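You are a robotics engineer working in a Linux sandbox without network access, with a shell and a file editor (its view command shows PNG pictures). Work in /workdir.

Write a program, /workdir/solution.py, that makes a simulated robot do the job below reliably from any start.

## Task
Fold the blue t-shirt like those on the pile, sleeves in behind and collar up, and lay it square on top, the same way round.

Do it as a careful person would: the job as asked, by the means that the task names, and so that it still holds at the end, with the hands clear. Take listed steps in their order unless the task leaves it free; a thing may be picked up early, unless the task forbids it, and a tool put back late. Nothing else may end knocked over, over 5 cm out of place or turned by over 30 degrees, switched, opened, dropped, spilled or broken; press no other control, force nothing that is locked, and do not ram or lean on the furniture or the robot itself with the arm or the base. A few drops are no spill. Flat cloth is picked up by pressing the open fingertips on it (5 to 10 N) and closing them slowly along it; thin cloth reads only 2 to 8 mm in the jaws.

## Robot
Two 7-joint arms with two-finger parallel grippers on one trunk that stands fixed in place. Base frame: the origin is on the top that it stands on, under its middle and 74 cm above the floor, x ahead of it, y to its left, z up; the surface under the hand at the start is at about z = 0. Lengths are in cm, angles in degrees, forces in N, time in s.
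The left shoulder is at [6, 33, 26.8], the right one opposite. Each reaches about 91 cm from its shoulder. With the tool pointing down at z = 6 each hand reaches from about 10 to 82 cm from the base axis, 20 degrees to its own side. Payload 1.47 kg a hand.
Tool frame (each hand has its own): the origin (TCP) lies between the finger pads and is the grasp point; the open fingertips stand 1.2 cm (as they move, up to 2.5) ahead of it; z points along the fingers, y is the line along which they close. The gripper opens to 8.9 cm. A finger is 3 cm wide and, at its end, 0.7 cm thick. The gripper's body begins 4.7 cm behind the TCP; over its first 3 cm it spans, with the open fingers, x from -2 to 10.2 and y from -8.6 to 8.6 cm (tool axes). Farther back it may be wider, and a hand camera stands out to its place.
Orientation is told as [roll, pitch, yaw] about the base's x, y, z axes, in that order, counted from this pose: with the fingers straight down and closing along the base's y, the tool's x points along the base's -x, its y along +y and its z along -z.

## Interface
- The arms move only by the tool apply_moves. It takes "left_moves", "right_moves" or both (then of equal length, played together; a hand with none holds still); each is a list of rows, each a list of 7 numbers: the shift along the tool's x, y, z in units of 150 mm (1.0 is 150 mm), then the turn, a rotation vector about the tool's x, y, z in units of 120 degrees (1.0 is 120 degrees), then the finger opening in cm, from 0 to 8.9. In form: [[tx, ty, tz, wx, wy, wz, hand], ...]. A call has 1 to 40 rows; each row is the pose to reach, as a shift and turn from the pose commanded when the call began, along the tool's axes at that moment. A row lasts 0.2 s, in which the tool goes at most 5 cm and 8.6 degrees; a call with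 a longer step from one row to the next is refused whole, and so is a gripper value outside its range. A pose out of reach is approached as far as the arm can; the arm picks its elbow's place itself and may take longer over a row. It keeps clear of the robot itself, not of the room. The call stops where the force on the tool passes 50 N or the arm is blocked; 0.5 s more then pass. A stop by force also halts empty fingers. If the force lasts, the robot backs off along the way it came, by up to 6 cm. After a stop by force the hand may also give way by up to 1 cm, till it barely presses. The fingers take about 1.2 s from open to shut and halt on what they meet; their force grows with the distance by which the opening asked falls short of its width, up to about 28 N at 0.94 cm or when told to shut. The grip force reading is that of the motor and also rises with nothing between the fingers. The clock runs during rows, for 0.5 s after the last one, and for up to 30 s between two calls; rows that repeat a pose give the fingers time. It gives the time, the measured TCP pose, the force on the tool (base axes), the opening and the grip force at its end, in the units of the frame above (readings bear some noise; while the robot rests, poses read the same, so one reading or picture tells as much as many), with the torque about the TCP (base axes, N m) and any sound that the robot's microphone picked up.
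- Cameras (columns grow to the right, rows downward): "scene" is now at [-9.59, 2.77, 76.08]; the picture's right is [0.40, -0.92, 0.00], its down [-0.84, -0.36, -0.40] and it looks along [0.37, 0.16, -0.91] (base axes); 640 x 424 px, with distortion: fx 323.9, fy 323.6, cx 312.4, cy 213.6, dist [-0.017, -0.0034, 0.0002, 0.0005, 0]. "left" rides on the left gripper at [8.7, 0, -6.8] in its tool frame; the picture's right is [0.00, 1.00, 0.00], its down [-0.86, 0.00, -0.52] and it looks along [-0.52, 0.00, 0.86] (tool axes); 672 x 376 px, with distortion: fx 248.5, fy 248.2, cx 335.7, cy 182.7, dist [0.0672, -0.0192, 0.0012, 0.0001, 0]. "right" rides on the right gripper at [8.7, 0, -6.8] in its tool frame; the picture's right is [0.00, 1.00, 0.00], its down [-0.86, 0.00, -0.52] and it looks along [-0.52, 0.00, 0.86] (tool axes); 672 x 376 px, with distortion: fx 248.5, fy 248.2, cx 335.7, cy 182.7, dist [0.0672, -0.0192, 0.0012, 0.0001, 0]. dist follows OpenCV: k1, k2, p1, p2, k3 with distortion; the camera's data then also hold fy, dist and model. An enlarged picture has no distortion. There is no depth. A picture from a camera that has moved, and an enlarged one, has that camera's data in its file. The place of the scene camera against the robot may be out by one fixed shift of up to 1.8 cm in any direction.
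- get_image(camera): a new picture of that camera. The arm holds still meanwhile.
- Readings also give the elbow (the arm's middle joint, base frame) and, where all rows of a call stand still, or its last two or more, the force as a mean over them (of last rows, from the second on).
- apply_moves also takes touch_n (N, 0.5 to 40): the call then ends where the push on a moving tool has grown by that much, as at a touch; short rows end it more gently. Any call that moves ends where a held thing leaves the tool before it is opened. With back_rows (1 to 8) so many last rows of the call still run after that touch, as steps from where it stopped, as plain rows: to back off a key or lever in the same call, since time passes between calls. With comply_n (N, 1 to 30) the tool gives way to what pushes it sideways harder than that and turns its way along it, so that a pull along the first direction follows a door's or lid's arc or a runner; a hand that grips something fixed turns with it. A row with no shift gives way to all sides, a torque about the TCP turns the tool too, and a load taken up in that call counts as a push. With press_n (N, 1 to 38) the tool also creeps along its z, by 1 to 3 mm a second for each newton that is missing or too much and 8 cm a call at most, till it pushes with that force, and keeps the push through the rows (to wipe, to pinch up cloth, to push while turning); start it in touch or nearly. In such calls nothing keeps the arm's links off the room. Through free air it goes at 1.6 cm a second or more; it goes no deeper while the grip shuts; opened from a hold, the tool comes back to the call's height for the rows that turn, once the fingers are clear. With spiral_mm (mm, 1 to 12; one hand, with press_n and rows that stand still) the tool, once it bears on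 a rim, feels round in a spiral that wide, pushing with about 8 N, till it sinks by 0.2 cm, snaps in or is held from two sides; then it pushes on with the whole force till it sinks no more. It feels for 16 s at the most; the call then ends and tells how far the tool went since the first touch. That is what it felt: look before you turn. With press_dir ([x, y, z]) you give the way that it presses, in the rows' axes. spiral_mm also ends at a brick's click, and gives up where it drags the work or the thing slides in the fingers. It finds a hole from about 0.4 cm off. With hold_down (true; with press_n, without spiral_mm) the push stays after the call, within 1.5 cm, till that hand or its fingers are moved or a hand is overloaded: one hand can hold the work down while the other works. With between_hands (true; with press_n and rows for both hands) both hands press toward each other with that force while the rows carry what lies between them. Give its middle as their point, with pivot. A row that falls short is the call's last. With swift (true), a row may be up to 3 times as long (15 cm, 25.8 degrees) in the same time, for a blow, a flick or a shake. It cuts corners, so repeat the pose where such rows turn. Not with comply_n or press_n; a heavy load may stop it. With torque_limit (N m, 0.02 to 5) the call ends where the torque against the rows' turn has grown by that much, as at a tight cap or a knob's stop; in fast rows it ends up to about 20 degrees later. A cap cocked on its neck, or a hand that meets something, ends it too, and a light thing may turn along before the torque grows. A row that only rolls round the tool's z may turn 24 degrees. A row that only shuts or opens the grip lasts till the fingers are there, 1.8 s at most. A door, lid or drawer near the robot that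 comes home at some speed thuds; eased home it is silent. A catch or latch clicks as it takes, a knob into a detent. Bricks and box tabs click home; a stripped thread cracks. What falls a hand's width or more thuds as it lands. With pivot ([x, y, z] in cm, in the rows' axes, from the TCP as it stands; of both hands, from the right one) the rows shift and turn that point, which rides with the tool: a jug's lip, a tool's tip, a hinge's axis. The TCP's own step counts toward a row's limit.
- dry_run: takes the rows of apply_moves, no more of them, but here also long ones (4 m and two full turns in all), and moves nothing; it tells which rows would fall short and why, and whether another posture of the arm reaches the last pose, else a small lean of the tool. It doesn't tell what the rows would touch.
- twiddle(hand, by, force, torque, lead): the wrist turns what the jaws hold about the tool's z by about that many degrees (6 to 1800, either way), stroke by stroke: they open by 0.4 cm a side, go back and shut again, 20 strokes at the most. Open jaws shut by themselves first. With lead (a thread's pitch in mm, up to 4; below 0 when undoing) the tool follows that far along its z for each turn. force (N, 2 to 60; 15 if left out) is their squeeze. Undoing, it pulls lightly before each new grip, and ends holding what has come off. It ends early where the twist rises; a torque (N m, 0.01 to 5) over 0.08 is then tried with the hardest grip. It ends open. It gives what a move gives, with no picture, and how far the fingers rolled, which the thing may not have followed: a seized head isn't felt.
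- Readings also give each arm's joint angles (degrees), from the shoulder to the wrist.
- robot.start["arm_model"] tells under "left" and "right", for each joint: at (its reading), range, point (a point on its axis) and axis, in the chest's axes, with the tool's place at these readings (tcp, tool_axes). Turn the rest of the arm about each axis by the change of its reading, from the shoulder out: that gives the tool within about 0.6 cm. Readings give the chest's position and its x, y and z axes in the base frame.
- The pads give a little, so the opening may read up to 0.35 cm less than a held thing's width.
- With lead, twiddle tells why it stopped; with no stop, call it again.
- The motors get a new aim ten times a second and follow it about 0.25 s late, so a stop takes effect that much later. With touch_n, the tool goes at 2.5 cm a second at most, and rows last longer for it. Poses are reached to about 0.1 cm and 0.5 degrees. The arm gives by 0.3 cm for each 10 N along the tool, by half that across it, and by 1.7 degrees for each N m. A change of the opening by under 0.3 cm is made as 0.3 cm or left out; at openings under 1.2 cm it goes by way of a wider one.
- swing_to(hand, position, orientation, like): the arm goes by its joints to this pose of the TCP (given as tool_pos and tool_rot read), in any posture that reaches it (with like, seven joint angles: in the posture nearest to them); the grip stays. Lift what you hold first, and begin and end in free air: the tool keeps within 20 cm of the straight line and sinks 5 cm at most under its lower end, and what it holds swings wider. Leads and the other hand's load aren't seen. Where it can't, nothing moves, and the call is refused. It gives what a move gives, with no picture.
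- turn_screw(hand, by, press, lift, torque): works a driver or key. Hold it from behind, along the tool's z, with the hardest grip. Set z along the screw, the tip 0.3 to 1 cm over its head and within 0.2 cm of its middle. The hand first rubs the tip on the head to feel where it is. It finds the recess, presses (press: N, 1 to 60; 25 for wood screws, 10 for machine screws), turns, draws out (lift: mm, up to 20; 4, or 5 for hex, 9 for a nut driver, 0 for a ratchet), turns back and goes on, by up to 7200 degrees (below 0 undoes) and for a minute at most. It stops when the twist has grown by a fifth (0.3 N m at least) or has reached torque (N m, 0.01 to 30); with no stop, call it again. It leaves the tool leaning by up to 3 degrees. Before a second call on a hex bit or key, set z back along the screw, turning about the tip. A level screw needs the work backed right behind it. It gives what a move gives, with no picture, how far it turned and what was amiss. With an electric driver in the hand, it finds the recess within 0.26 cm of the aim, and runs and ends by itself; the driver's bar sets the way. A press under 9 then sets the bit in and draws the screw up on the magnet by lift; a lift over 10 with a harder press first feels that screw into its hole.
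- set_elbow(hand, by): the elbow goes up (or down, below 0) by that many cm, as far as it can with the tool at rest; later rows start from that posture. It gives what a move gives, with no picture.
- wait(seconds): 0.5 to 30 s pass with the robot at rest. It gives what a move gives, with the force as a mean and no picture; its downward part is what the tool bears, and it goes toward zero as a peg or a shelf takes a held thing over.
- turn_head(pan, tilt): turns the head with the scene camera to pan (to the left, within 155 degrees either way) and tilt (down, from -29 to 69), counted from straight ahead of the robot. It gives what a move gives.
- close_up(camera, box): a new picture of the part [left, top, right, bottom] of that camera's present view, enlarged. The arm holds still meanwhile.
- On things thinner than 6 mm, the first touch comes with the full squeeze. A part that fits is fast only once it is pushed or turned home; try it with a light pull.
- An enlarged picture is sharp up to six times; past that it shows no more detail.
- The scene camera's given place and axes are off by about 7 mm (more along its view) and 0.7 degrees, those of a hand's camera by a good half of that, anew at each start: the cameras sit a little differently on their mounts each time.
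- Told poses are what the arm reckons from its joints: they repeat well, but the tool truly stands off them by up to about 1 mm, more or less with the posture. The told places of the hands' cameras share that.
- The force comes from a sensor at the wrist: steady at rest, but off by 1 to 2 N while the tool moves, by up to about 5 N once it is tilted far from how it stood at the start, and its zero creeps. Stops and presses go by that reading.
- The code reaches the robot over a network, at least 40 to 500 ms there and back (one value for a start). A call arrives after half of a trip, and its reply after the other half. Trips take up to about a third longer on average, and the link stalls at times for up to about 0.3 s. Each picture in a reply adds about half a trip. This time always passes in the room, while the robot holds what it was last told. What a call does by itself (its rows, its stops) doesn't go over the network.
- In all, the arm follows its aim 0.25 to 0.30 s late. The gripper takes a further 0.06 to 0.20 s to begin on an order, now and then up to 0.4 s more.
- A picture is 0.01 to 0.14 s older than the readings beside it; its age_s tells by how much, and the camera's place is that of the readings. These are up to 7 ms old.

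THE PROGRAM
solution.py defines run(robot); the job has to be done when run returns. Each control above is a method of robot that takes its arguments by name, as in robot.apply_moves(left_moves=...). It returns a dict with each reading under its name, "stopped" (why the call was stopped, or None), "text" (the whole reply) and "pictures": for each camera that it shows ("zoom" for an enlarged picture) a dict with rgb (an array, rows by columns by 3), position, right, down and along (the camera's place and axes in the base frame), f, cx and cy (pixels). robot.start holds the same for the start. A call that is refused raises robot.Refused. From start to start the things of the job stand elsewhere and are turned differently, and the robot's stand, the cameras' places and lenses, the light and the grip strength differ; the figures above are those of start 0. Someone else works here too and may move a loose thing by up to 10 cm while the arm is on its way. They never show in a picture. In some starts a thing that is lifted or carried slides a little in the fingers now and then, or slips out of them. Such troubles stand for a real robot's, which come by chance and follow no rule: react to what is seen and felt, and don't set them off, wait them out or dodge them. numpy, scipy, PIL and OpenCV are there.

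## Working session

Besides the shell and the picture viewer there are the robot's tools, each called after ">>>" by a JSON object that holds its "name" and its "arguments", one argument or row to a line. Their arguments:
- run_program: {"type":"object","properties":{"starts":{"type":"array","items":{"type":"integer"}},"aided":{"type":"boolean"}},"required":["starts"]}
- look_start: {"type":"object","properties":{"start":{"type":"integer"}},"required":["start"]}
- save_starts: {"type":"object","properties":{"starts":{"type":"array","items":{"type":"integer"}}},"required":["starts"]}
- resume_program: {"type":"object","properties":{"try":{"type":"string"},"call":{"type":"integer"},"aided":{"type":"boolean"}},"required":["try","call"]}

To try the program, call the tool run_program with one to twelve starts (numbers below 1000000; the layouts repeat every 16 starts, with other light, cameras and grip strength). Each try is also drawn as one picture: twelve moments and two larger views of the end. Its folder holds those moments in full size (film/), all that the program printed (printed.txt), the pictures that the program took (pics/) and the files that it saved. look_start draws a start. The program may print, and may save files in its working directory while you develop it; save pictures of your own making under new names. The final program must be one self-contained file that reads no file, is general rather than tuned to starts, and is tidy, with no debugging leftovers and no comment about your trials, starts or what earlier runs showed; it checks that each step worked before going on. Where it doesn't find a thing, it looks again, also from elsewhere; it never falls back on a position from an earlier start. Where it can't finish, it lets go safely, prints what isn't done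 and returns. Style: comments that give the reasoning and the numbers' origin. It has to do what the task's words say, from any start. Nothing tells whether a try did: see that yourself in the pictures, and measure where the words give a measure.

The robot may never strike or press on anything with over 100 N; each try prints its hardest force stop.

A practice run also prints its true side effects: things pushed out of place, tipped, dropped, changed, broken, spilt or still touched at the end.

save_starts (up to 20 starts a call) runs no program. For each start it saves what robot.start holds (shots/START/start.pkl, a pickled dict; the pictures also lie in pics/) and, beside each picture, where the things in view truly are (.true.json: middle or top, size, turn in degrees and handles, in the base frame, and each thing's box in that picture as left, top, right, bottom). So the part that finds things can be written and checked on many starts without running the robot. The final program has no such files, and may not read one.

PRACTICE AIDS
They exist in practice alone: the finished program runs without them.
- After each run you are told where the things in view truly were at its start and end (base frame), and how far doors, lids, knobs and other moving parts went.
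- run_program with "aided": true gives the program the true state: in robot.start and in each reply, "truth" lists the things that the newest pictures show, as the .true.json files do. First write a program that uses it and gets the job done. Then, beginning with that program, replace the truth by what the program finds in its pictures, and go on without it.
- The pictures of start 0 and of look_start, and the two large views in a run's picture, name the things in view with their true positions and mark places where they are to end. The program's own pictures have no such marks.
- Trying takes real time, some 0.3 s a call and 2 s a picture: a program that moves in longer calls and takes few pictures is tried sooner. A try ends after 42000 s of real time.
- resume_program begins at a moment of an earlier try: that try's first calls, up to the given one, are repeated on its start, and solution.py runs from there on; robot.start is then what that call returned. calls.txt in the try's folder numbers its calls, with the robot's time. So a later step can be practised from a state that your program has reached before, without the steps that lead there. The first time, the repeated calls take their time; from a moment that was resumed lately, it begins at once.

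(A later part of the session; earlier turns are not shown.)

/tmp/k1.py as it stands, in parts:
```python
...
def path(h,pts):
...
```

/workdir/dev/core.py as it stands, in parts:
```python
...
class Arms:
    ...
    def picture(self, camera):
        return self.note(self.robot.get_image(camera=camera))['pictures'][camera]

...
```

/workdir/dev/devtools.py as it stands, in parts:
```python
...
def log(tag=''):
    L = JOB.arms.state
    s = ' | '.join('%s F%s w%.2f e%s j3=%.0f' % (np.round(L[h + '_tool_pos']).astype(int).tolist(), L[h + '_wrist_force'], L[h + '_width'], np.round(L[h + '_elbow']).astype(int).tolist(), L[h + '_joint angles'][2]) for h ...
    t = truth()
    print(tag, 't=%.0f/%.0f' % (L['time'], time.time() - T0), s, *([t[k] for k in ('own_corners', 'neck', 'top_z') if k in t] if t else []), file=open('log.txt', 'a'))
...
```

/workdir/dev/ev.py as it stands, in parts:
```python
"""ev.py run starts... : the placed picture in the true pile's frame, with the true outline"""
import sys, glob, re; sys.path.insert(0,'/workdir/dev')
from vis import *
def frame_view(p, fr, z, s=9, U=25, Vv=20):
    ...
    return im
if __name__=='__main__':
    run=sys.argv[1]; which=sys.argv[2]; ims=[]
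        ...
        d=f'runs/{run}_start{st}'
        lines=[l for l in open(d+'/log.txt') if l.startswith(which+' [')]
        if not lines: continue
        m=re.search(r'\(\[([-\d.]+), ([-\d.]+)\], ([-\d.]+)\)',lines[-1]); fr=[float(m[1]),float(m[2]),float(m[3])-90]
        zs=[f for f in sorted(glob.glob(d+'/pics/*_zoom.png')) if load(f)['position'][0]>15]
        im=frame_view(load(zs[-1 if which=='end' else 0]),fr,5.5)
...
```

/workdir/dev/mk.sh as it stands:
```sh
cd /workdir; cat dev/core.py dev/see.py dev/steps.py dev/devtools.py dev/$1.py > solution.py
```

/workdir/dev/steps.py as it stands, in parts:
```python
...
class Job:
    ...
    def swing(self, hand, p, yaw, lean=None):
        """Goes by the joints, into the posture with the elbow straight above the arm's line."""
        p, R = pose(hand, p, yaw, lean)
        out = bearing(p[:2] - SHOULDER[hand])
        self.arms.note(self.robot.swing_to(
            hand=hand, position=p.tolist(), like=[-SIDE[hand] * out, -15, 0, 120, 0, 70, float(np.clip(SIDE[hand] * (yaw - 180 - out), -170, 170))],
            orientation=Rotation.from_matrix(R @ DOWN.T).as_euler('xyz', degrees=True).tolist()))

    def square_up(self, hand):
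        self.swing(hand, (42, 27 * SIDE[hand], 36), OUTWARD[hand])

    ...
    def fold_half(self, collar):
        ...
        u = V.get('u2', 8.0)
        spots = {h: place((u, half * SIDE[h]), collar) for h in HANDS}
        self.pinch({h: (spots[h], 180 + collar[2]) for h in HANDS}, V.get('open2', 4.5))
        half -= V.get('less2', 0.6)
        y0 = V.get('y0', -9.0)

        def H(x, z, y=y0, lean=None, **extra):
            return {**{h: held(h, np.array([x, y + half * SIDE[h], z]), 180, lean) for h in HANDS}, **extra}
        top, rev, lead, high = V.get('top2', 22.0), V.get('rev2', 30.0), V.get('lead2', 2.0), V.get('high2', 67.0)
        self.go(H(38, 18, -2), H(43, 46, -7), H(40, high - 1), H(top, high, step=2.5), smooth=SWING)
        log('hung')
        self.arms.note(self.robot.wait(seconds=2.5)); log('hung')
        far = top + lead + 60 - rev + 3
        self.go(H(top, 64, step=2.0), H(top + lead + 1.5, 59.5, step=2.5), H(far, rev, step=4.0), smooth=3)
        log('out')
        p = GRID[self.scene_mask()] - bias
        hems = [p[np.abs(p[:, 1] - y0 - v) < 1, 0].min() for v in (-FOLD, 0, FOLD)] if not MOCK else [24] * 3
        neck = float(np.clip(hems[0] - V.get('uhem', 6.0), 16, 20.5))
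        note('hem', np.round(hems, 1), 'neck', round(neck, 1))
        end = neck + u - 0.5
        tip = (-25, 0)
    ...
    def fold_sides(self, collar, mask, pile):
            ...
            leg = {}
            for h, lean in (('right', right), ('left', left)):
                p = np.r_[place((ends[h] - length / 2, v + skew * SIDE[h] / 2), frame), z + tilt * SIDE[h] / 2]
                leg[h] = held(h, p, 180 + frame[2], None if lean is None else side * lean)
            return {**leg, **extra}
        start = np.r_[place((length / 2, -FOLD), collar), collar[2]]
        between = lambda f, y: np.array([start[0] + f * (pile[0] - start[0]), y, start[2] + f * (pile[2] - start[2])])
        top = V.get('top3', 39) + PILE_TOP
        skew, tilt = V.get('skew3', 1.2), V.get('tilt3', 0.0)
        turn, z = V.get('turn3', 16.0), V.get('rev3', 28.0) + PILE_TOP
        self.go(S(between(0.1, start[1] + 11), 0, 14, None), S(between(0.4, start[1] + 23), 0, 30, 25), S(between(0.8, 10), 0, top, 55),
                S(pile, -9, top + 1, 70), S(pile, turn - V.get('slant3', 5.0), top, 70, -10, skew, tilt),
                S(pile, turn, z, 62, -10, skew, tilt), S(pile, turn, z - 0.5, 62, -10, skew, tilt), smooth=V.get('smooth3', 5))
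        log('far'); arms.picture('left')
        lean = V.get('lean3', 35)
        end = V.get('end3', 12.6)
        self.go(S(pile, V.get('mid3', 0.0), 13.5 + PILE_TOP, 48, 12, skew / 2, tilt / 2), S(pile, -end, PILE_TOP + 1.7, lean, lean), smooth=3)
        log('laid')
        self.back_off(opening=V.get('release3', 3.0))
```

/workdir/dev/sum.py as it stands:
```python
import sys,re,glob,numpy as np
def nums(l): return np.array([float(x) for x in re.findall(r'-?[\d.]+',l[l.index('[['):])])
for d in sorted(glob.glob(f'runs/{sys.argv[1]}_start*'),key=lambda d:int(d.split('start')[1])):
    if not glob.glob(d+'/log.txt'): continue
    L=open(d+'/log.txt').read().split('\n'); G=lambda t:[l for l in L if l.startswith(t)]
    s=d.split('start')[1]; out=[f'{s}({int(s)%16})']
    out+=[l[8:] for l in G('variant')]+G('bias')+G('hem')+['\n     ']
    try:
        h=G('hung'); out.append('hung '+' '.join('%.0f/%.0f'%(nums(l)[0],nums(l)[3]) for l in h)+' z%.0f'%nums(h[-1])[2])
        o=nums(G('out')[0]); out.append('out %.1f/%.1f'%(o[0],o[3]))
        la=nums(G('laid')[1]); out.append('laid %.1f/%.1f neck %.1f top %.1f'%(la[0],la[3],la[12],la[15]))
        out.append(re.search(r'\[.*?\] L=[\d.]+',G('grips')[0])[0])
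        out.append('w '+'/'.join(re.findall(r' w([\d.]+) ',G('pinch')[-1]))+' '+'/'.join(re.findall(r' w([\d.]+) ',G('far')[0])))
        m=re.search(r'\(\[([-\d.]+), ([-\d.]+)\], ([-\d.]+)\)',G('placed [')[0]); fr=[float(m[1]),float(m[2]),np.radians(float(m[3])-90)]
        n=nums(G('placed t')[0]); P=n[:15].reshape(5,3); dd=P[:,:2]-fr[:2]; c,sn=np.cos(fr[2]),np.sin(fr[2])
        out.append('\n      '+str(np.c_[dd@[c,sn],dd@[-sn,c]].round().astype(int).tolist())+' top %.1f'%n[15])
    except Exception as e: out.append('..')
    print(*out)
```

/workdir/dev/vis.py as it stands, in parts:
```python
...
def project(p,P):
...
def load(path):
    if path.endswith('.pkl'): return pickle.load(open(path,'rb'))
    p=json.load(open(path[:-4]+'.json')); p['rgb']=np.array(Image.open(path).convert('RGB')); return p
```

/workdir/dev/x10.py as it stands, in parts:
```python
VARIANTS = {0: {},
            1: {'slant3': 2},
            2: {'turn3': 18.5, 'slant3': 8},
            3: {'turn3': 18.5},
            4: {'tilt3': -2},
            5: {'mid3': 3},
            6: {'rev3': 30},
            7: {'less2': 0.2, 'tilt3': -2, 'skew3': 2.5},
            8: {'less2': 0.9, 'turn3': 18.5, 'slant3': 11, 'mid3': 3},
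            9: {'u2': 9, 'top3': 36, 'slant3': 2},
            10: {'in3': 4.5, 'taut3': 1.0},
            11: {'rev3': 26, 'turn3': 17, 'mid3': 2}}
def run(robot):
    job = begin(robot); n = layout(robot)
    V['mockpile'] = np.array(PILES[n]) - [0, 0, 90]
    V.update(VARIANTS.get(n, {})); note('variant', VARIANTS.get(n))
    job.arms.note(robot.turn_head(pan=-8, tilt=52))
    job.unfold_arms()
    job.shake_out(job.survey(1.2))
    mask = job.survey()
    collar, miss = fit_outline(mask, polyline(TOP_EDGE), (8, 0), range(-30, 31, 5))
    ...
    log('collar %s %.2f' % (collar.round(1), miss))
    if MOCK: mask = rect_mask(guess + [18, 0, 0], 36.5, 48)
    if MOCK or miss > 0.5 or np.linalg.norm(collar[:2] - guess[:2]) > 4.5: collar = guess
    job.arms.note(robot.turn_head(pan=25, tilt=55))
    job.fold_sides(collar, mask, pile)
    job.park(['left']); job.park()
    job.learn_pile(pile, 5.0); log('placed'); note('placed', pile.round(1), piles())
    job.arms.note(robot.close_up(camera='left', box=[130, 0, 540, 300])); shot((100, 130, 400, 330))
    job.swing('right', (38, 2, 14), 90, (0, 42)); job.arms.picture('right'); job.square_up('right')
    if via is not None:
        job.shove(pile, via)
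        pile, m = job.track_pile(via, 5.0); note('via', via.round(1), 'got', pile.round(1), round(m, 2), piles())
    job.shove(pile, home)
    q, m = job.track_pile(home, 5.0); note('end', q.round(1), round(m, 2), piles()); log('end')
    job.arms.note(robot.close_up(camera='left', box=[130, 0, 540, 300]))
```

View /tmp/m.png

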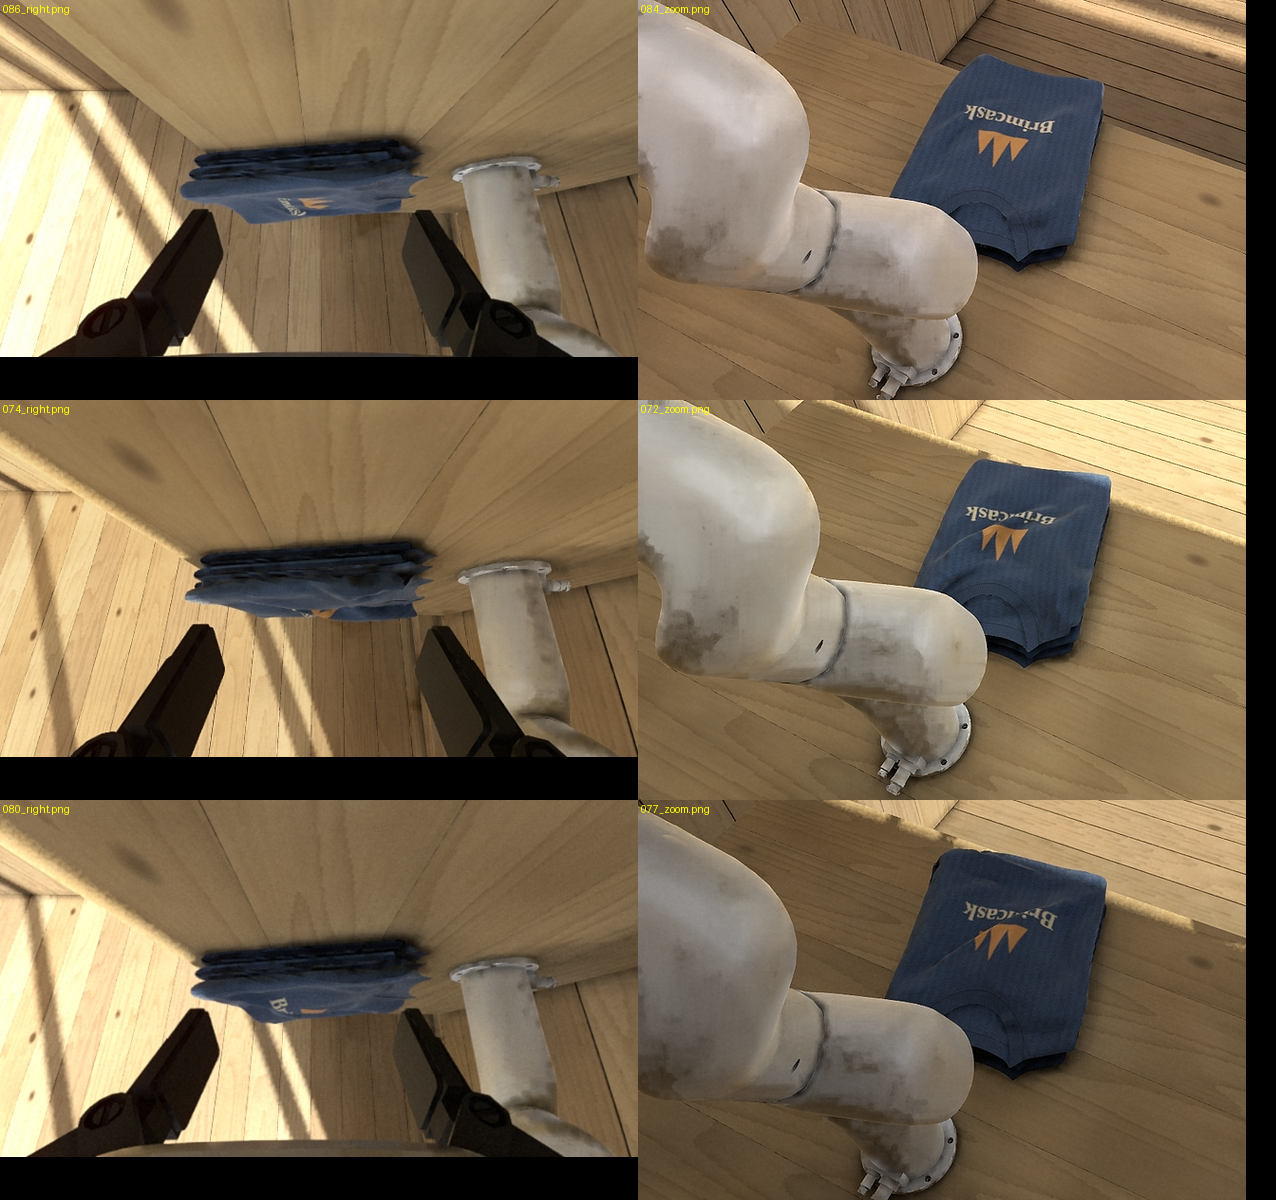

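```bash
cd /workdir
python3 - <<'E'
s=open('dev/steps.py').read()
s=s.replace("V.get('top2', 22.0)","V.get('top2', 20.5)").replace("V.get('lead2', 2.0)","V.get('lead2', 1.5)")
s=s.replace("far = top + lead + 60 - rev + 3","far = top + lead + 60 - rev + 3.5")
s=s.replace("V.get('turn3', 16.0)","V.get('turn3', 17.0)").replace("V.get('slant3', 5.0)","V.get('slant3', 7.0)").replace("V.get('mid3', 0.0)","V.get('mid3', 2.0)").replace("V.get('skew3', 1.2)","V.get('skew3', 2.5)")
open('dev/steps.py','w').write(s)
x=open('dev/x10.py').read()
x='''VARIANTS = {0: {},
            1: {'open3': 6},
            3: {'turn3': 18, 'slant3': 8, 'mid3': 0, 'skew3': 3.5},
            6: {'in3': 2.2},
            7: {'open3': 6, 'less2': 0.3, 'in3': 2.2},
            8: {'rev3': 29.5},
            9: {'force3': 10},
            10: {'in3': 4.5, 'taut3': 1.0},
            11: {'tilt3': 1},
            12: {'top2': 19.5, 'taut3': 1.0},
            13: {'slant3': 4},
            14: {'lean3': 20}}
'''+x[x.index('def run(robot):'):]
x=x.replace("    job.swing('right', (38, 2, 14), 90, (0, 42)); job.arms.picture('right'); job.square_up('right')\n","")
open('dev/x10.py','w').write(x)
E
sh dev/mk.sh x10; for n in 0 3 12; do echo == $n; python3 dev/kin.py $n | cut -c1-150; done; rm -f log.txt
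```

```text
== 0
sim time 164.50000000000009
== 3
sim time 126.40000000000005
== 12
sim time 128.20000000000005
```

>>> {"name": "run_program", "arguments": {
  "starts": [32,33,35,38,39,40,41,42,43,44,45,46],
  "aided": true
}}

```text
start 32: the program ran to its end; ended at 195 s after 82 calls; force stops 0; side effects: none; picture: runs/022_start32/film.png
truly, at the start (base frame, cm): blue t-shirt middle [29.4, 14.8, 0.8], its own corners (two of the hem, then the upper outer ends) [[41.3, -8.5, 1.6], [46.5, 27.2, 1.6], [20.7, 43.6, 0.3], [17.8, 2.8, 0.9]], the middle of its top edge [10.5, 13.8, 0.6], 55% lying open
truly, at the end (base frame, cm): blue t-shirt middle [29.5, 74.3, 5.1], its own corners (two of the hem, then the upper outer ends) [[18.6, 74.5, 4.4], [20.7, 80.1, 4.5], [23.3, 71.5, 4.0], [22.6, 79.3, 5.3]], the middle of its top edge [11.1, 78.6, 4.1], 31% lying open; folded blue t-shirt middle [26.4, 73.9, 2.9], turned 75.0 degrees; folded blue t-shirt middle [25.6, 73.8, 0.9], turned 74.0 degrees

start 33: the program ran to its end; ended at 182 s after 80 calls; force stops 0; side effects: none; picture: runs/022_start33/film.png
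truly, at the start (base frame, cm): blue t-shirt middle [27.6, -5.7, 0.8], its own corners (two of the hem, then the upper outer ends) [[46.5, -23.9, 1.6], [39.9, 11.5, 1.6], [10.1, 18.8, 0.3], [20.5, -20.8, 0.9]], the middle of its top edge [10.1, -12.7, 0.6], 55% lying open
truly, at the end (base frame, cm): blue t-shirt middle [21.7, 56.0, 5.1], its own corners (two of the hem, then the upper outer ends) [[12.3, 47.7, 5.0], [9.7, 58.0, 4.2], [13.5, 50.8, 4.0], [17.9, 59.5, 4.9]], the middle of its top edge [4.1, 56.9, 4.1], 29% lying open; folded blue t-shirt middle [20.0, 56.9, 2.9], turned 84.0 degrees

start 35: the program ran to its end; ended at 166 s after 64 calls; force stops 0; side effects: none; picture: runs/022_start35/film.png
truly, at the start (base frame, cm): blue t-shirt middle [30.1, -3.5, 0.8], its own corners (two of the hem, then the upper outer ends) [[51.4, -18.8, 1.6], [39.8, 15.4, 1.6], [9.2, 18.2, 0.3], [25.3, -19.4, 0.9]], the middle of its top edge [13.7, -13.0, 0.6], 55% lying open
truly, at the end (base frame, cm): blue t-shirt middle [38.9, 56.9, 5.3], its own corners (two of the hem, then the upper outer ends) [[26.5, 51.4, 4.3], [27.1, 61.1, 4.1], [33.2, 52.5, 4.0], [32.6, 62.3, 5.1]], the middle of its top edge [21.3, 57.1, 4.1], 28% lying open; folded blue t-shirt middle [36.7, 55.9, 2.9], turned 86.0 degrees; folded blue t-shirt middle [35.0, 56.4, 0.9], turned 84.0 degrees

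start 38: the program ran to its end; ended at 153 s after 64 calls; force stops 0; side effects: none; picture: runs/022_start38/film.png
truly, at the start (base frame, cm): blue t-shirt middle [35.1, 8.6, 0.8], its own corners (two of the hem, then the upper outer ends) [[53.8, -9.8, 1.6], [47.5, 25.7, 1.6], [17.8, 33.2, 0.3], [27.9, -6.5, 0.9]], the middle of its top edge [17.5, 1.7, 0.6], 55% lying open
truly, at the end (base frame, cm): blue t-shirt middle [39.1, 63.8, 5.1], its own corners (two of the hem, then the upper outer ends) [[25.7, 58.8, 4.2], [25.8, 67.7, 4.1], [35.4, 59.7, 4.0], [33.5, 67.8, 4.8]], the middle of its top edge [21.1, 61.9, 4.1], 30% lying open; folded blue t-shirt middle [37.4, 62.3, 2.9], turned 94.0 degrees; folded blue t-shirt middle [36.0, 61.8, 0.9], turned 93.0 degrees

start 39: the program ran to its end; ended at 179 s after 80 calls; force stops 0; side effects: none; picture: runs/022_start39/film.png
truly, at the start (base frame, cm): blue t-shirt middle [32.0, 0.4, 0.8], its own corners (two of the hem, then the upper outer ends) [[50.0, -18.6, 1.6], [45.0, 17.1, 1.6], [15.6, 25.6, 0.3], [24.3, -14.4, 0.9]], the middle of its top edge [14.2, -5.9, 0.6], 55% lying open
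truly, at the end (base frame, cm): blue t-shirt middle [31.2, 57.6, 5.1], its own corners (two of the hem, then the upper outer ends) [[18.4, 53.6, 4.8], [19.0, 63.3, 4.1], [23.2, 54.2, 4.0], [27.6, 62.1, 4.9]], the middle of its top edge [14.0, 61.3, 4.1], 29% lying open; folded blue t-shirt middle [30.1, 58.0, 2.9], turned 76.0 degrees; folded blue t-shirt middle [29.4, 57.9, 0.9], turned 74.0 degrees

start 40: the program ran to its end; ended at 185 s after 80 calls; force stops 0; side effects: none; picture: runs/022_start40/film.png
truly, at the start (base frame, cm): blue t-shirt middle [31.7, -3.1, 0.8], its own corners (two of the hem, then the upper outer ends) [[46.4, -24.8, 1.6], [47.3, 11.2, 1.6], [19.6, 24.4, 0.3], [21.7, -16.5, 0.9]], the middle of its top edge [13.1, -6.4, 0.6], 55% lying open
truly, at the end (base frame, cm): blue t-shirt middle [24.8, 59.5, 5.1], its own corners (two of the hem, then the upper outer ends) [[15.9, 48.6, 5.3], [13.3, 56.6, 4.2], [20.4, 51.7, 4.1], [19.0, 61.8, 4.9]], the middle of its top edge [8.4, 53.3, 4.1], 28% lying open; folded blue t-shirt middle [23.3, 58.0, 2.9], turned 109.0 degrees; folded blue t-shirt middle [22.6, 58.3, 0.9], turned 108.0 degrees

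start 41: the program ran to its end; ended at 139 s after 64 calls; force stops 0; side effects: none; picture: runs/022_start41/film.png
truly, at the start (base frame, cm): blue t-shirt middle [28.1, -3.6, 0.8], its own corners (two of the hem, then the upper outer ends) [[47.2, -21.6, 1.6], [40.2, 13.8, 1.6], [10.4, 20.7, 0.3], [21.2, -18.7, 0.9]], the middle of its top edge [10.6, -10.8, 0.6], 55% lying open
truly, at the end (base frame, cm): blue t-shirt middle [36.5, 59.5, 5.0], its own corners (two of the hem, then the upper outer ends) [[23.8, 51.8, 4.4], [24.3, 61.7, 4.1], [31.9, 54.9, 4.0], [28.3, 63.5, 5.5]], the middle of its top edge [18.4, 56.1, 4.1], 30% lying open; folded blue t-shirt middle [34.6, 57.3, 2.9], turned 96.0 degrees; folded blue t-shirt middle [33.1, 56.6, 0.9], turned 94.0 degrees

start 42: the program ran to its end; ended at 191 s after 80 calls; force stops 0; side effects: none; picture: runs/022_start42/film.png
truly, at the start (base frame, cm): blue t-shirt middle [27.5, -4.9, 0.8], its own corners (two of the hem, then the upper outer ends) [[47.8, -21.4, 1.6], [38.3, 13.4, 1.6], [7.9, 18.0, 0.3], [21.7, -20.5, 0.9]], the middle of its top edge [10.6, -13.4, 0.6], 55% lying open
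truly, at the end (base frame, cm): blue t-shirt middle [31.7, 57.3, 5.1], its own corners (two of the hem, then the upper outer ends) [[21.3, 49.4, 5.1], [19.7, 56.5, 4.1], [29.4, 57.1, 4.7], [27.6, 61.1, 5.0]], the middle of its top edge [14.1, 56.5, 4.1], 28% lying open; folded blue t-shirt middle [28.6, 57.0, 2.9], turned 92.0 degrees; folded blue t-shirt middle [27.7, 56.8, 0.9], turned 91.0 degrees

start 43: the program ran to its end; ended at 206 s after 82 calls; force stops 0; side effects: none; picture: runs/022_start43/film.png
truly, at the start (base frame, cm): blue t-shirt middle [33.7, 19.1, 0.8], its own corners (two of the hem, then the upper outer ends) [[49.0, -2.1, 1.6], [48.8, 33.9, 1.6], [20.8, 46.3, 0.3], [24.1, 5.5, 0.9]], the middle of its top edge [15.2, 15.3, 0.6], 55% lying open
truly, at the end (base frame, cm): blue t-shirt middle [30.7, 74.3, 5.1], its own corners (two of the hem, then the upper outer ends) [[17.1, 68.3, 5.3], [19.6, 76.6, 4.1], [22.2, 69.0, 4.1], [26.9, 79.3, 4.9]], the middle of its top edge [13.4, 78.6, 4.1], 28% lying open; folded blue t-shirt middle [28.3, 74.6, 2.9], turned 76.0 degrees; folded blue t-shirt middle [27.4, 74.6, 0.9], turned 74.0 degrees

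start 44: the program ran to its end; ended at 166 s after 64 calls; force stops 0; side effects: none; picture: runs/022_start44/film.png
truly, at the start (base frame, cm): blue t-shirt middle [33.2, 7.9, 0.8], its own corners (two of the hem, then the upper outer ends) [[51.7, -10.5, 1.6], [45.7, 25.0, 1.6], [16.0, 32.7, 0.3], [25.9, -7.0, 0.9]], the middle of its top edge [15.5, 1.2, 0.6], 55% lying open
truly, at the end (base frame, cm): blue t-shirt middle [35.3, 61.2, 5.1], its own corners (two of the hem, then the upper outer ends) [[26.5, 50.1, 5.2], [23.8, 58.3, 4.3], [27.0, 52.4, 4.0], [32.5, 63.2, 5.6]], the middle of its top edge [17.7, 58.1, 4.1], 28% lying open; folded blue t-shirt middle [32.4, 61.0, 2.9], turned 100.0 degrees; folded blue t-shirt middle [31.0, 60.2, 0.9], turned 99.0 degrees

start 45: the program ran to its end; ended at 157 s after 64 calls; force stops 0; side effects: none; picture: runs/022_start45/film.png
truly, at the start (base frame, cm): blue t-shirt middle [29.2, -1.8, 0.8], its own corners (two of the hem, then the upper outer ends) [[45.9, -22.0, 1.6], [43.3, 14.0, 1.6], [14.4, 24.5, 0.3], [20.5, -16.0, 0.9]], the middle of its top edge [10.9, -6.9, 0.6], 55% lying open
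truly, at the end (base frame, cm): blue t-shirt middle [37.0, 54.4, 5.0], its own corners (two of the hem, then the upper outer ends) [[30.8, 41.9, 4.9], [24.3, 54.4, 4.0], [29.1, 49.0, 4.0], [32.4, 56.6, 4.8]], the middle of its top edge [20.0, 50.1, 4.1], 30% lying open; folded blue t-shirt middle [36.0, 53.1, 2.9], turned 98.0 degrees; folded blue t-shirt middle [34.7, 52.1, 0.9], turned 97.0 degrees

start 46: the program ran to its end; ended at 160 s after 66 calls; force stops 0; side effects: none; picture: runs/022_start46/film.png
truly, at the start (base frame, cm): blue t-shirt middle [31.8, 17.0, 0.8], its own corners (two of the hem, then the upper outer ends) [[48.0, -3.5, 1.6], [46.3, 32.5, 1.6], [17.7, 43.7, 0.3], [22.8, 3.0, 0.9]], the middle of its top edge [13.4, 12.4, 0.6], 55% lying open; folded blue t-shirt middle [27.2, 70.3, 2.9], turned 112.0 degrees; folded blue t-shirt middle [26.2, 70.0, 0.9], turned 109.0 degrees
truly, at the end (base frame, cm): blue t-shirt middle [29.4, 71.1, 5.3], its own corners (two of the hem, then the upper outer ends) [[21.4, 60.4, 4.1], [17.6, 69.2, 4.2], [24.9, 64.0, 4.1], [34.4, 64.1, 4.8]], the middle of its top edge [12.9, 62.9, 4.1], 30% lying open; folded blue t-shirt middle [26.9, 70.0, 2.9], turned 112.0 degrees; folded blue t-shirt middle [25.8, 70.4, 0.9], turned 111.0 degrees
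```

```bash
cd /workdir; python3 dev/sum.py 022; rm -f /tmp/m.png; python3 dev/ev.py 022 end 32 33 35 38 39 40 41 42 43 44 45 46
```

```text
32(0) {} bias [-0.1 -1.4] -1.2 0.26 hem [24.4 23.9 25.4] neck 18.4 
      hung 23/28 23/29 z11 out 26.1/29.8 laid 26.0/29.4 neck 20.0 top 3.6 [18.4 -9.  -1.2] L=36.0 w 0.65/0.53 0.53/0.47 
      [[-8, -1], [-7, 5], [-2, -3], [-5, 4], [-16, 1]] top 7.8
33(1) {'open3': 6} bias [ 0.4 -0.3] -0.4 0.21 hem [23.9 22.6 24.4] neck 17.9 
      hung 26/29 27/29 z8 out 27.5/31.3 laid 27.2/31.0 neck 19.6 top 4.0 [17.7 -8.7 -2.4] L=34.5 w 0.73/0.75 0.73/0.68 
      [[-6, -10], [-10, 0], [-6, -7], [-2, 2], [-16, -2]] top 8.4
35(3) {'turn3': 18, 'slant3': 8, 'mid3': 0, 'skew3': 3.5} bias [0.8 0.3] -1.4 0.15 hem [24.2 22.7 23. ] neck 18.2 
      hung 28/26 29/26 z9 out 29.5/26.8 laid 28.9/26.3 neck 20.0 top 4.0 [18.1 -8.9  0.2] L=34.2 w 0.76/0.69 0.69/0.49 
      [[-10, -5], [-10, 5], [-3, -4], [-5, 6], [-15, 0]] top 10.1
38(6) {'in3': 2.2} bias [0.9 1.1] -1.1 0.11 hem [24.9 23.1 23.9] neck 18.9 
      hung 29/26 30/26 z11 out 31.9/27.3 laid 31.5/27.3 neck 20.7 top 3.8 [18.7 -9.8  0. ] L=34.8 w 0.67/0.72 0.53/0.65 
      [[-12, -3], [-11, 6], [-2, -2], [-4, 6], [-16, 0]] top 8.0
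39(7) {'open3': 6, 'less2': 0.3, 'in3': 2.2} bias [-1.5  2.8] -0.9 0.16 hem [24.5 23.  24. ] neck 18.5 
      hung 29/28 29/29 z10 out 30.0/29.3 laid 29.4/29.2 neck 20.5 top 3.6 [18.4 -9.  -2.4] L=34.8 w 0.71/0.76 0.67/0.67 
      [[-10, -7], [-12, 3], [-6, -5], [-3, 3], [-16, -1]] top 7.7
40(8) {'rev3': 29.5} bias [-0.4  0.3] 1.2 0.11 hem [25.9 23.9 24.2] neck 19.9 
      hung 29/28 29/28 z10 out 29.8/28.6 laid 29.4/28.3 neck 21.7 top 4.1 [ 19.8 -10.4   0.8] L=35.0 w 0.72/0.72 0.67/0.64 
      [[-10, -7], [-10, 2], [-5, -5], [-3, 5], [-16, 0]] top 7.8
41(9) {'force3': 10} bias [ 1.5 -1.5] -1.0 0.13 hem [26.  25.  25.2] neck 20.0 
      hung 26/25 27/26 z10 out 28.5/27.4 laid 27.8/27.1 neck 21.2 top 3.9 [19.3 -9.1 -0.1] L=36.0 w 0.52/0.64 0.49/0.52 
      [[-11, -4], [-10, 5], [-3, -2], [-6, 7], [-16, 0]] top 7.1
42(10) {'in3': 4.5, 'taut3': 1.0} bias [-0.5 -0.6] 2.6 0.2 hem [24.8 24.  24.8] neck 18.8 
      hung 29/29 30/29 z9 out 29.1/28.7 laid 29.2/28.0 neck 20.9 top 3.7 [ 18.8 -10.4   0.9] L=33.2 w 0.51/0.77 0.51/0.64 
      [[-8, -7], [-9, 0], [1, 0], [-1, 4], [-15, 0]] top 8.2
43(11) {'tilt3': 1} bias [-0.8  1.1] 0.7 0.11 hem [25.3 23.6 24.3] neck 19.3 
      hung 30/29 30/29 z9 out 28.3/30.2 laid 27.5/29.8 neck 21.1 top 3.7 [ 19.1 -10.6   0.4] L=35.2 w 0.64/0.67 0.59/0.64 
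      [[-9, -9], [-9, 0], [-4, -7], [-2, 4], [-15, 0]] top 8.4
44(12) {'top2': 19.5, 'taut3': 1.0} bias [-1.4 -0.8] 2.6 0.24 hem [24.4 22.9 23.9] neck 18.4 
      hung 27/26 28/26 z9 out 27.3/30.1 laid 26.8/27.6 neck 20.6 top 3.4 [18.1 -9.7 -0.4] L=35.2 w 0.60/0.64 0.56/0.60 
      [[-8, -10], [-9, -1], [-7, -8], [0, 2], [-15, 0]] top 8.5
45(13) {'slant3': 4} bias [ 0.5 -0.9] 1.0 0.18 hem [25.8 25.3 25.5] neck 19.8 
      hung 27/28 28/28 z9 out 29.1/28.6 laid 29.1/27.9 neck 21.8 top 3.8 [ 19.8 -10.   -0.6] L=34.5 w 0.56/0.88 0.53/0.68 
      [[-7, -10], [-11, 3], [-7, -3], [-3, 4], [-16, -1]] top 8.0
46(14) {'lean3': 20} bias [ 0.1 -0. ] -0.9 0.15 hem [25.4 24.2 25.9] neck 19.4 
      hung 28/29 29/29 z10 out 30.4/31.6 laid 29.7/31.5 neck 20.4 top 4.2 [19. -9. -1.] L=35.0 w 0.43/0.76 0.43/0.63 
      [[-9, -7], [-9, 3], [-4, -5], [5, -8], [-16, -1]] top 8.9
```

View /tmp/m.png

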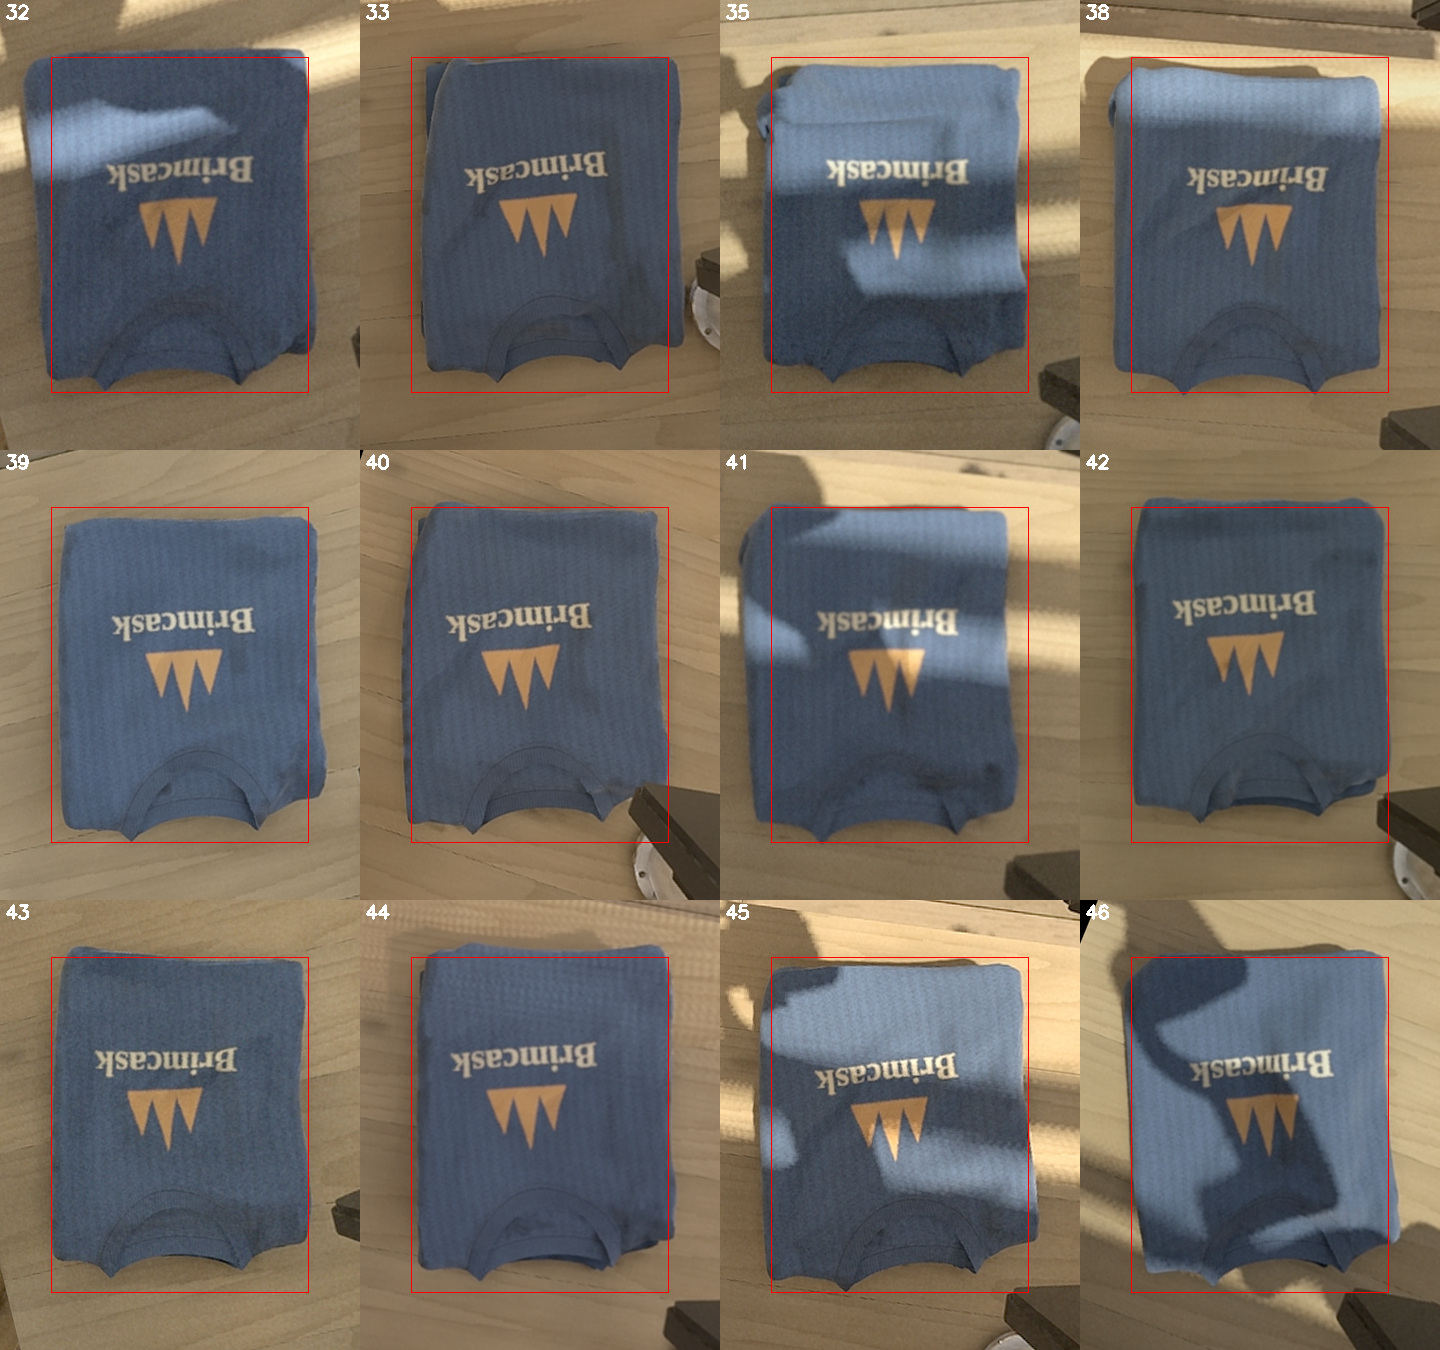

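```bash
cd /workdir
cat > dev/em.py <<'E'
"""em.py RUN [starts]: packet edges in the pile's true frame, camera bias taken out by the bare pile's picture"""
import sys, glob, re; sys.path.insert(0,'/workdir/dev')
from vis import *
from ev import frame_view
from scipy import ndimage
def mask_of(im):
    c=cv2.GaussianBlur(((im/255.)**(1/.7)*255).astype('f4'),(0,0),1); b=(c[...,2]-c[...,0])/(c[...,2]+c[...,0]+20)
    m=cv2.morphologyEx((b>0.03).astype('u1'),cv2.MORPH_OPEN,np.ones((3,3)))
    l,n=ndimage.label(m); return ndimage.binary_fill_holes(l==np.bincount(l.ravel())[1:].argmax()+1)
def raw_view(p,fr,z,s=9,U=25,Vv=20):
    us=U-(np.arange(2*U*s)+.5)/s; vs=Vv-(np.arange(2*Vv*s)+.5)/s
    u,v=np.meshgrid(us,vs,indexing='ij'); a=np.radians(fr[2])
    P=np.stack([fr[0]+u*np.cos(a)-v*np.sin(a), fr[1]+u*np.sin(a)+v*np.cos(a), np.full_like(u,z)],-1)
    x,y=project(p,P); im=cv2.remap(p['rgb'],x.astype('f4'),y.astype('f4'),cv2.INTER_CUBIC)
    return (255*(im/255.)**0.7).astype('u1'),u,v
def edges(p,fr,z):
    im,u,v=raw_view(p,fr,z); m=mask_of(im); u,v=u[m],v[m]
    f=lambda a,b,c,fn:fn(a[np.abs(b-c)<1])
    return np.array([f(v,u,c,np.max) for c in(-12,0,13)]+[f(v,u,c,np.min) for c in(-12,0,13)]+[f(u,v,c,np.max) for c in(10,0,-10)]+[u[v>2].min(),u[v<-2].min()])
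if __name__=='__main__':
    run=sys.argv[1]; B=[];Pk=[];ims=[]
    ds=[f'runs/{run}_start{s}' for s in sys.argv[2:]] or sorted(glob.glob(f'runs/{run}_start*'),key=lambda d:int(d.split('start')[1]))
    rows=[]
    for d in ds:
        try: l=[l for l in open(d+'/log.txt') if l.startswith('placed [')][0]
        except Exception: continue
        m=re.search(r'\(\[([-\d.]+), ([-\d.]+)\], ([-\d.]+)\)',l); fr=[float(m[1]),float(m[2]),float(m[3])-90]
        me=[float(x) for x in re.findall(r'-?[\d.]+',l[:l.index(']')])]
        ps=[(f,load(f)) for f in sorted(glob.glob(d+'/pics/*_left.png'))]
        z=[f for f in sorted(glob.glob(d+'/pics/*_zoom.png')) if load(f)['position'][0]>15][0]; zp=load(z)
        same=[p for f,p in ps if np.linalg.norm(np.subtract(p['position'],zp['position']))<4 and f<z]
        b=edges(same[0],fr,3.2); rows.append((d,fr,me,b,zp,same[0])); B.append(b)
    B=np.array(B); mb=np.median(B,0); np.set_printoptions(precision=1,suppress=True,linewidth=200,floatmode='fixed')
    print('      left n/m/f | right n/m/f | far l/m/r | neck l/r\nbare',mb)
    for d,fr,me,b,zp,bp in rows:
        dv=np.median((b-mb)[:6]); du=np.median((b-mb)[6:]); a=np.radians(fr[2]); c,s=np.cos(a),np.sin(a)
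        f2=[fr[0]+du*c-dv*s,fr[1]+du*s+dv*c,fr[2]]; e=edges(zp,f2,5.5); Pk.append(e)
        dm=np.subtract(me,fr); print(d.split('start')[1],e,'cam',np.array([du,dv]),'aim',np.array([dm[0]*c+dm[1]*s,-dm[0]*s+dm[1]*c,dm[2]]))
        im=frame_view(zp,f2,5.5); cv2.putText(im,d.split('start')[1],(5,18),0,.6,(255,255,255),2); ims.append(im)
    print('mean',np.mean(Pk,0),'\nsd  ',np.std(Pk,0))
    if len(ims)%4: ims.append(frame_view(bp,f2,3.2))
    while len(ims)%4: ims.append(ims[0]*0)
    Image.fromarray(np.vstack([np.hstack(ims[i:i+4]) for i in range(0,len(ims),4)])).save('/tmp/m.png')
E
python3 dev/em.py 022; rm -f /tmp/m.png; python3 dev/em.py 022 32 41 38 35 33 42 46 >/dev/null
```

```text
      left n/m/f | right n/m/f | far l/m/r | neck l/r
bare [ 14.1  13.7  13.6 -13.8 -13.5 -13.3  17.8  17.9  17.6 -17.2 -17.1]
32 [ 15.1  15.5  16.7 -15.2 -14.3 -14.4  18.9  19.3  19.5 -18.2 -17.5] cam [0.4 0.3] aim [0.5 0.4 1.3]
33 [ 13.3  13.3  12.9 -15.7 -15.1 -15.1  18.6  18.3  18.3 -17.4 -15.8] cam [-0.1 -0.5] aim [ 0.5 -0.5  1.4]
35 [ 14.9  14.9  15.4 -13.8 -13.1 -13.5  18.1  17.8  17.7 -16.8 -16.4] cam [-0.1  0.3] aim [ 0.4  0.6 -0.3]
38 [ 15.4  15.4  16.4 -13.7 -13.2 -13.6  18.2  17.3  17.3 -17.7 -17.2] cam [-0.9  0.5] aim [-0.4  0.7 -0.2]
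39 [ 13.8  13.9  13.6 -15.2 -14.5 -14.6  17.5  17.3  17.4 -17.8 -16.7] cam [-0.4 -0.5] aim [ 0.0 -0.3  0.2]
40 [ 14.6  14.6  13.6 -14.4 -13.5 -13.5  19.3  17.9  17.9 -17.4 -16.2] cam [0.2 0.2] aim [ 0.6  0.4 -0.1]
41 [ 15.4  15.9  16.7 -13.7 -12.8 -12.6  19.3  18.6  18.4 -17.9 -16.9] cam [-0.2  0.9] aim [0.3 1.3 0.3]
42 [ 13.8  13.5  13.5 -14.1 -13.9 -13.9  19.6  19.3  19.2 -16.2 -15.8] cam [0.2 0.0] aim [0.7 0.0 0.4]
43 [ 13.9  13.8  13.2 -14.3 -13.6 -13.8  19.5  18.3  17.9 -16.9 -16.1] cam [0.4 0.0] aim [ 0.8  0.1 -0.6]
44 [ 13.6  13.5  13.3 -14.5 -14.3 -14.7  19.3  19.1  19.3 -17.2 -16.3] cam [ 0.3 -0.1] aim [ 0.7  0.2 -0.1]
45 [ 15.2  15.3  15.1 -15.1 -13.9 -13.6  17.4  17.4  17.4 -17.9 -16.3] cam [ 0.0 -0.1] aim [ 0.5 -0.1  1.1]
46 [ 13.5  14.3  14.8 -15.2 -14.1 -13.8  19.2  18.6  19.3 -17.8 -16.3] cam [-0.1 -0.1] aim [0.4 0.0 1.1]
mean [ 14.4  14.5  14.6 -14.6 -13.9 -13.9  18.7  18.3  18.3 -17.4 -16.5] 
sd   [0.8 0.9 1.4 0.6 0.6 0.6 0.7 0.7 0.8 0.6 0.5]
```

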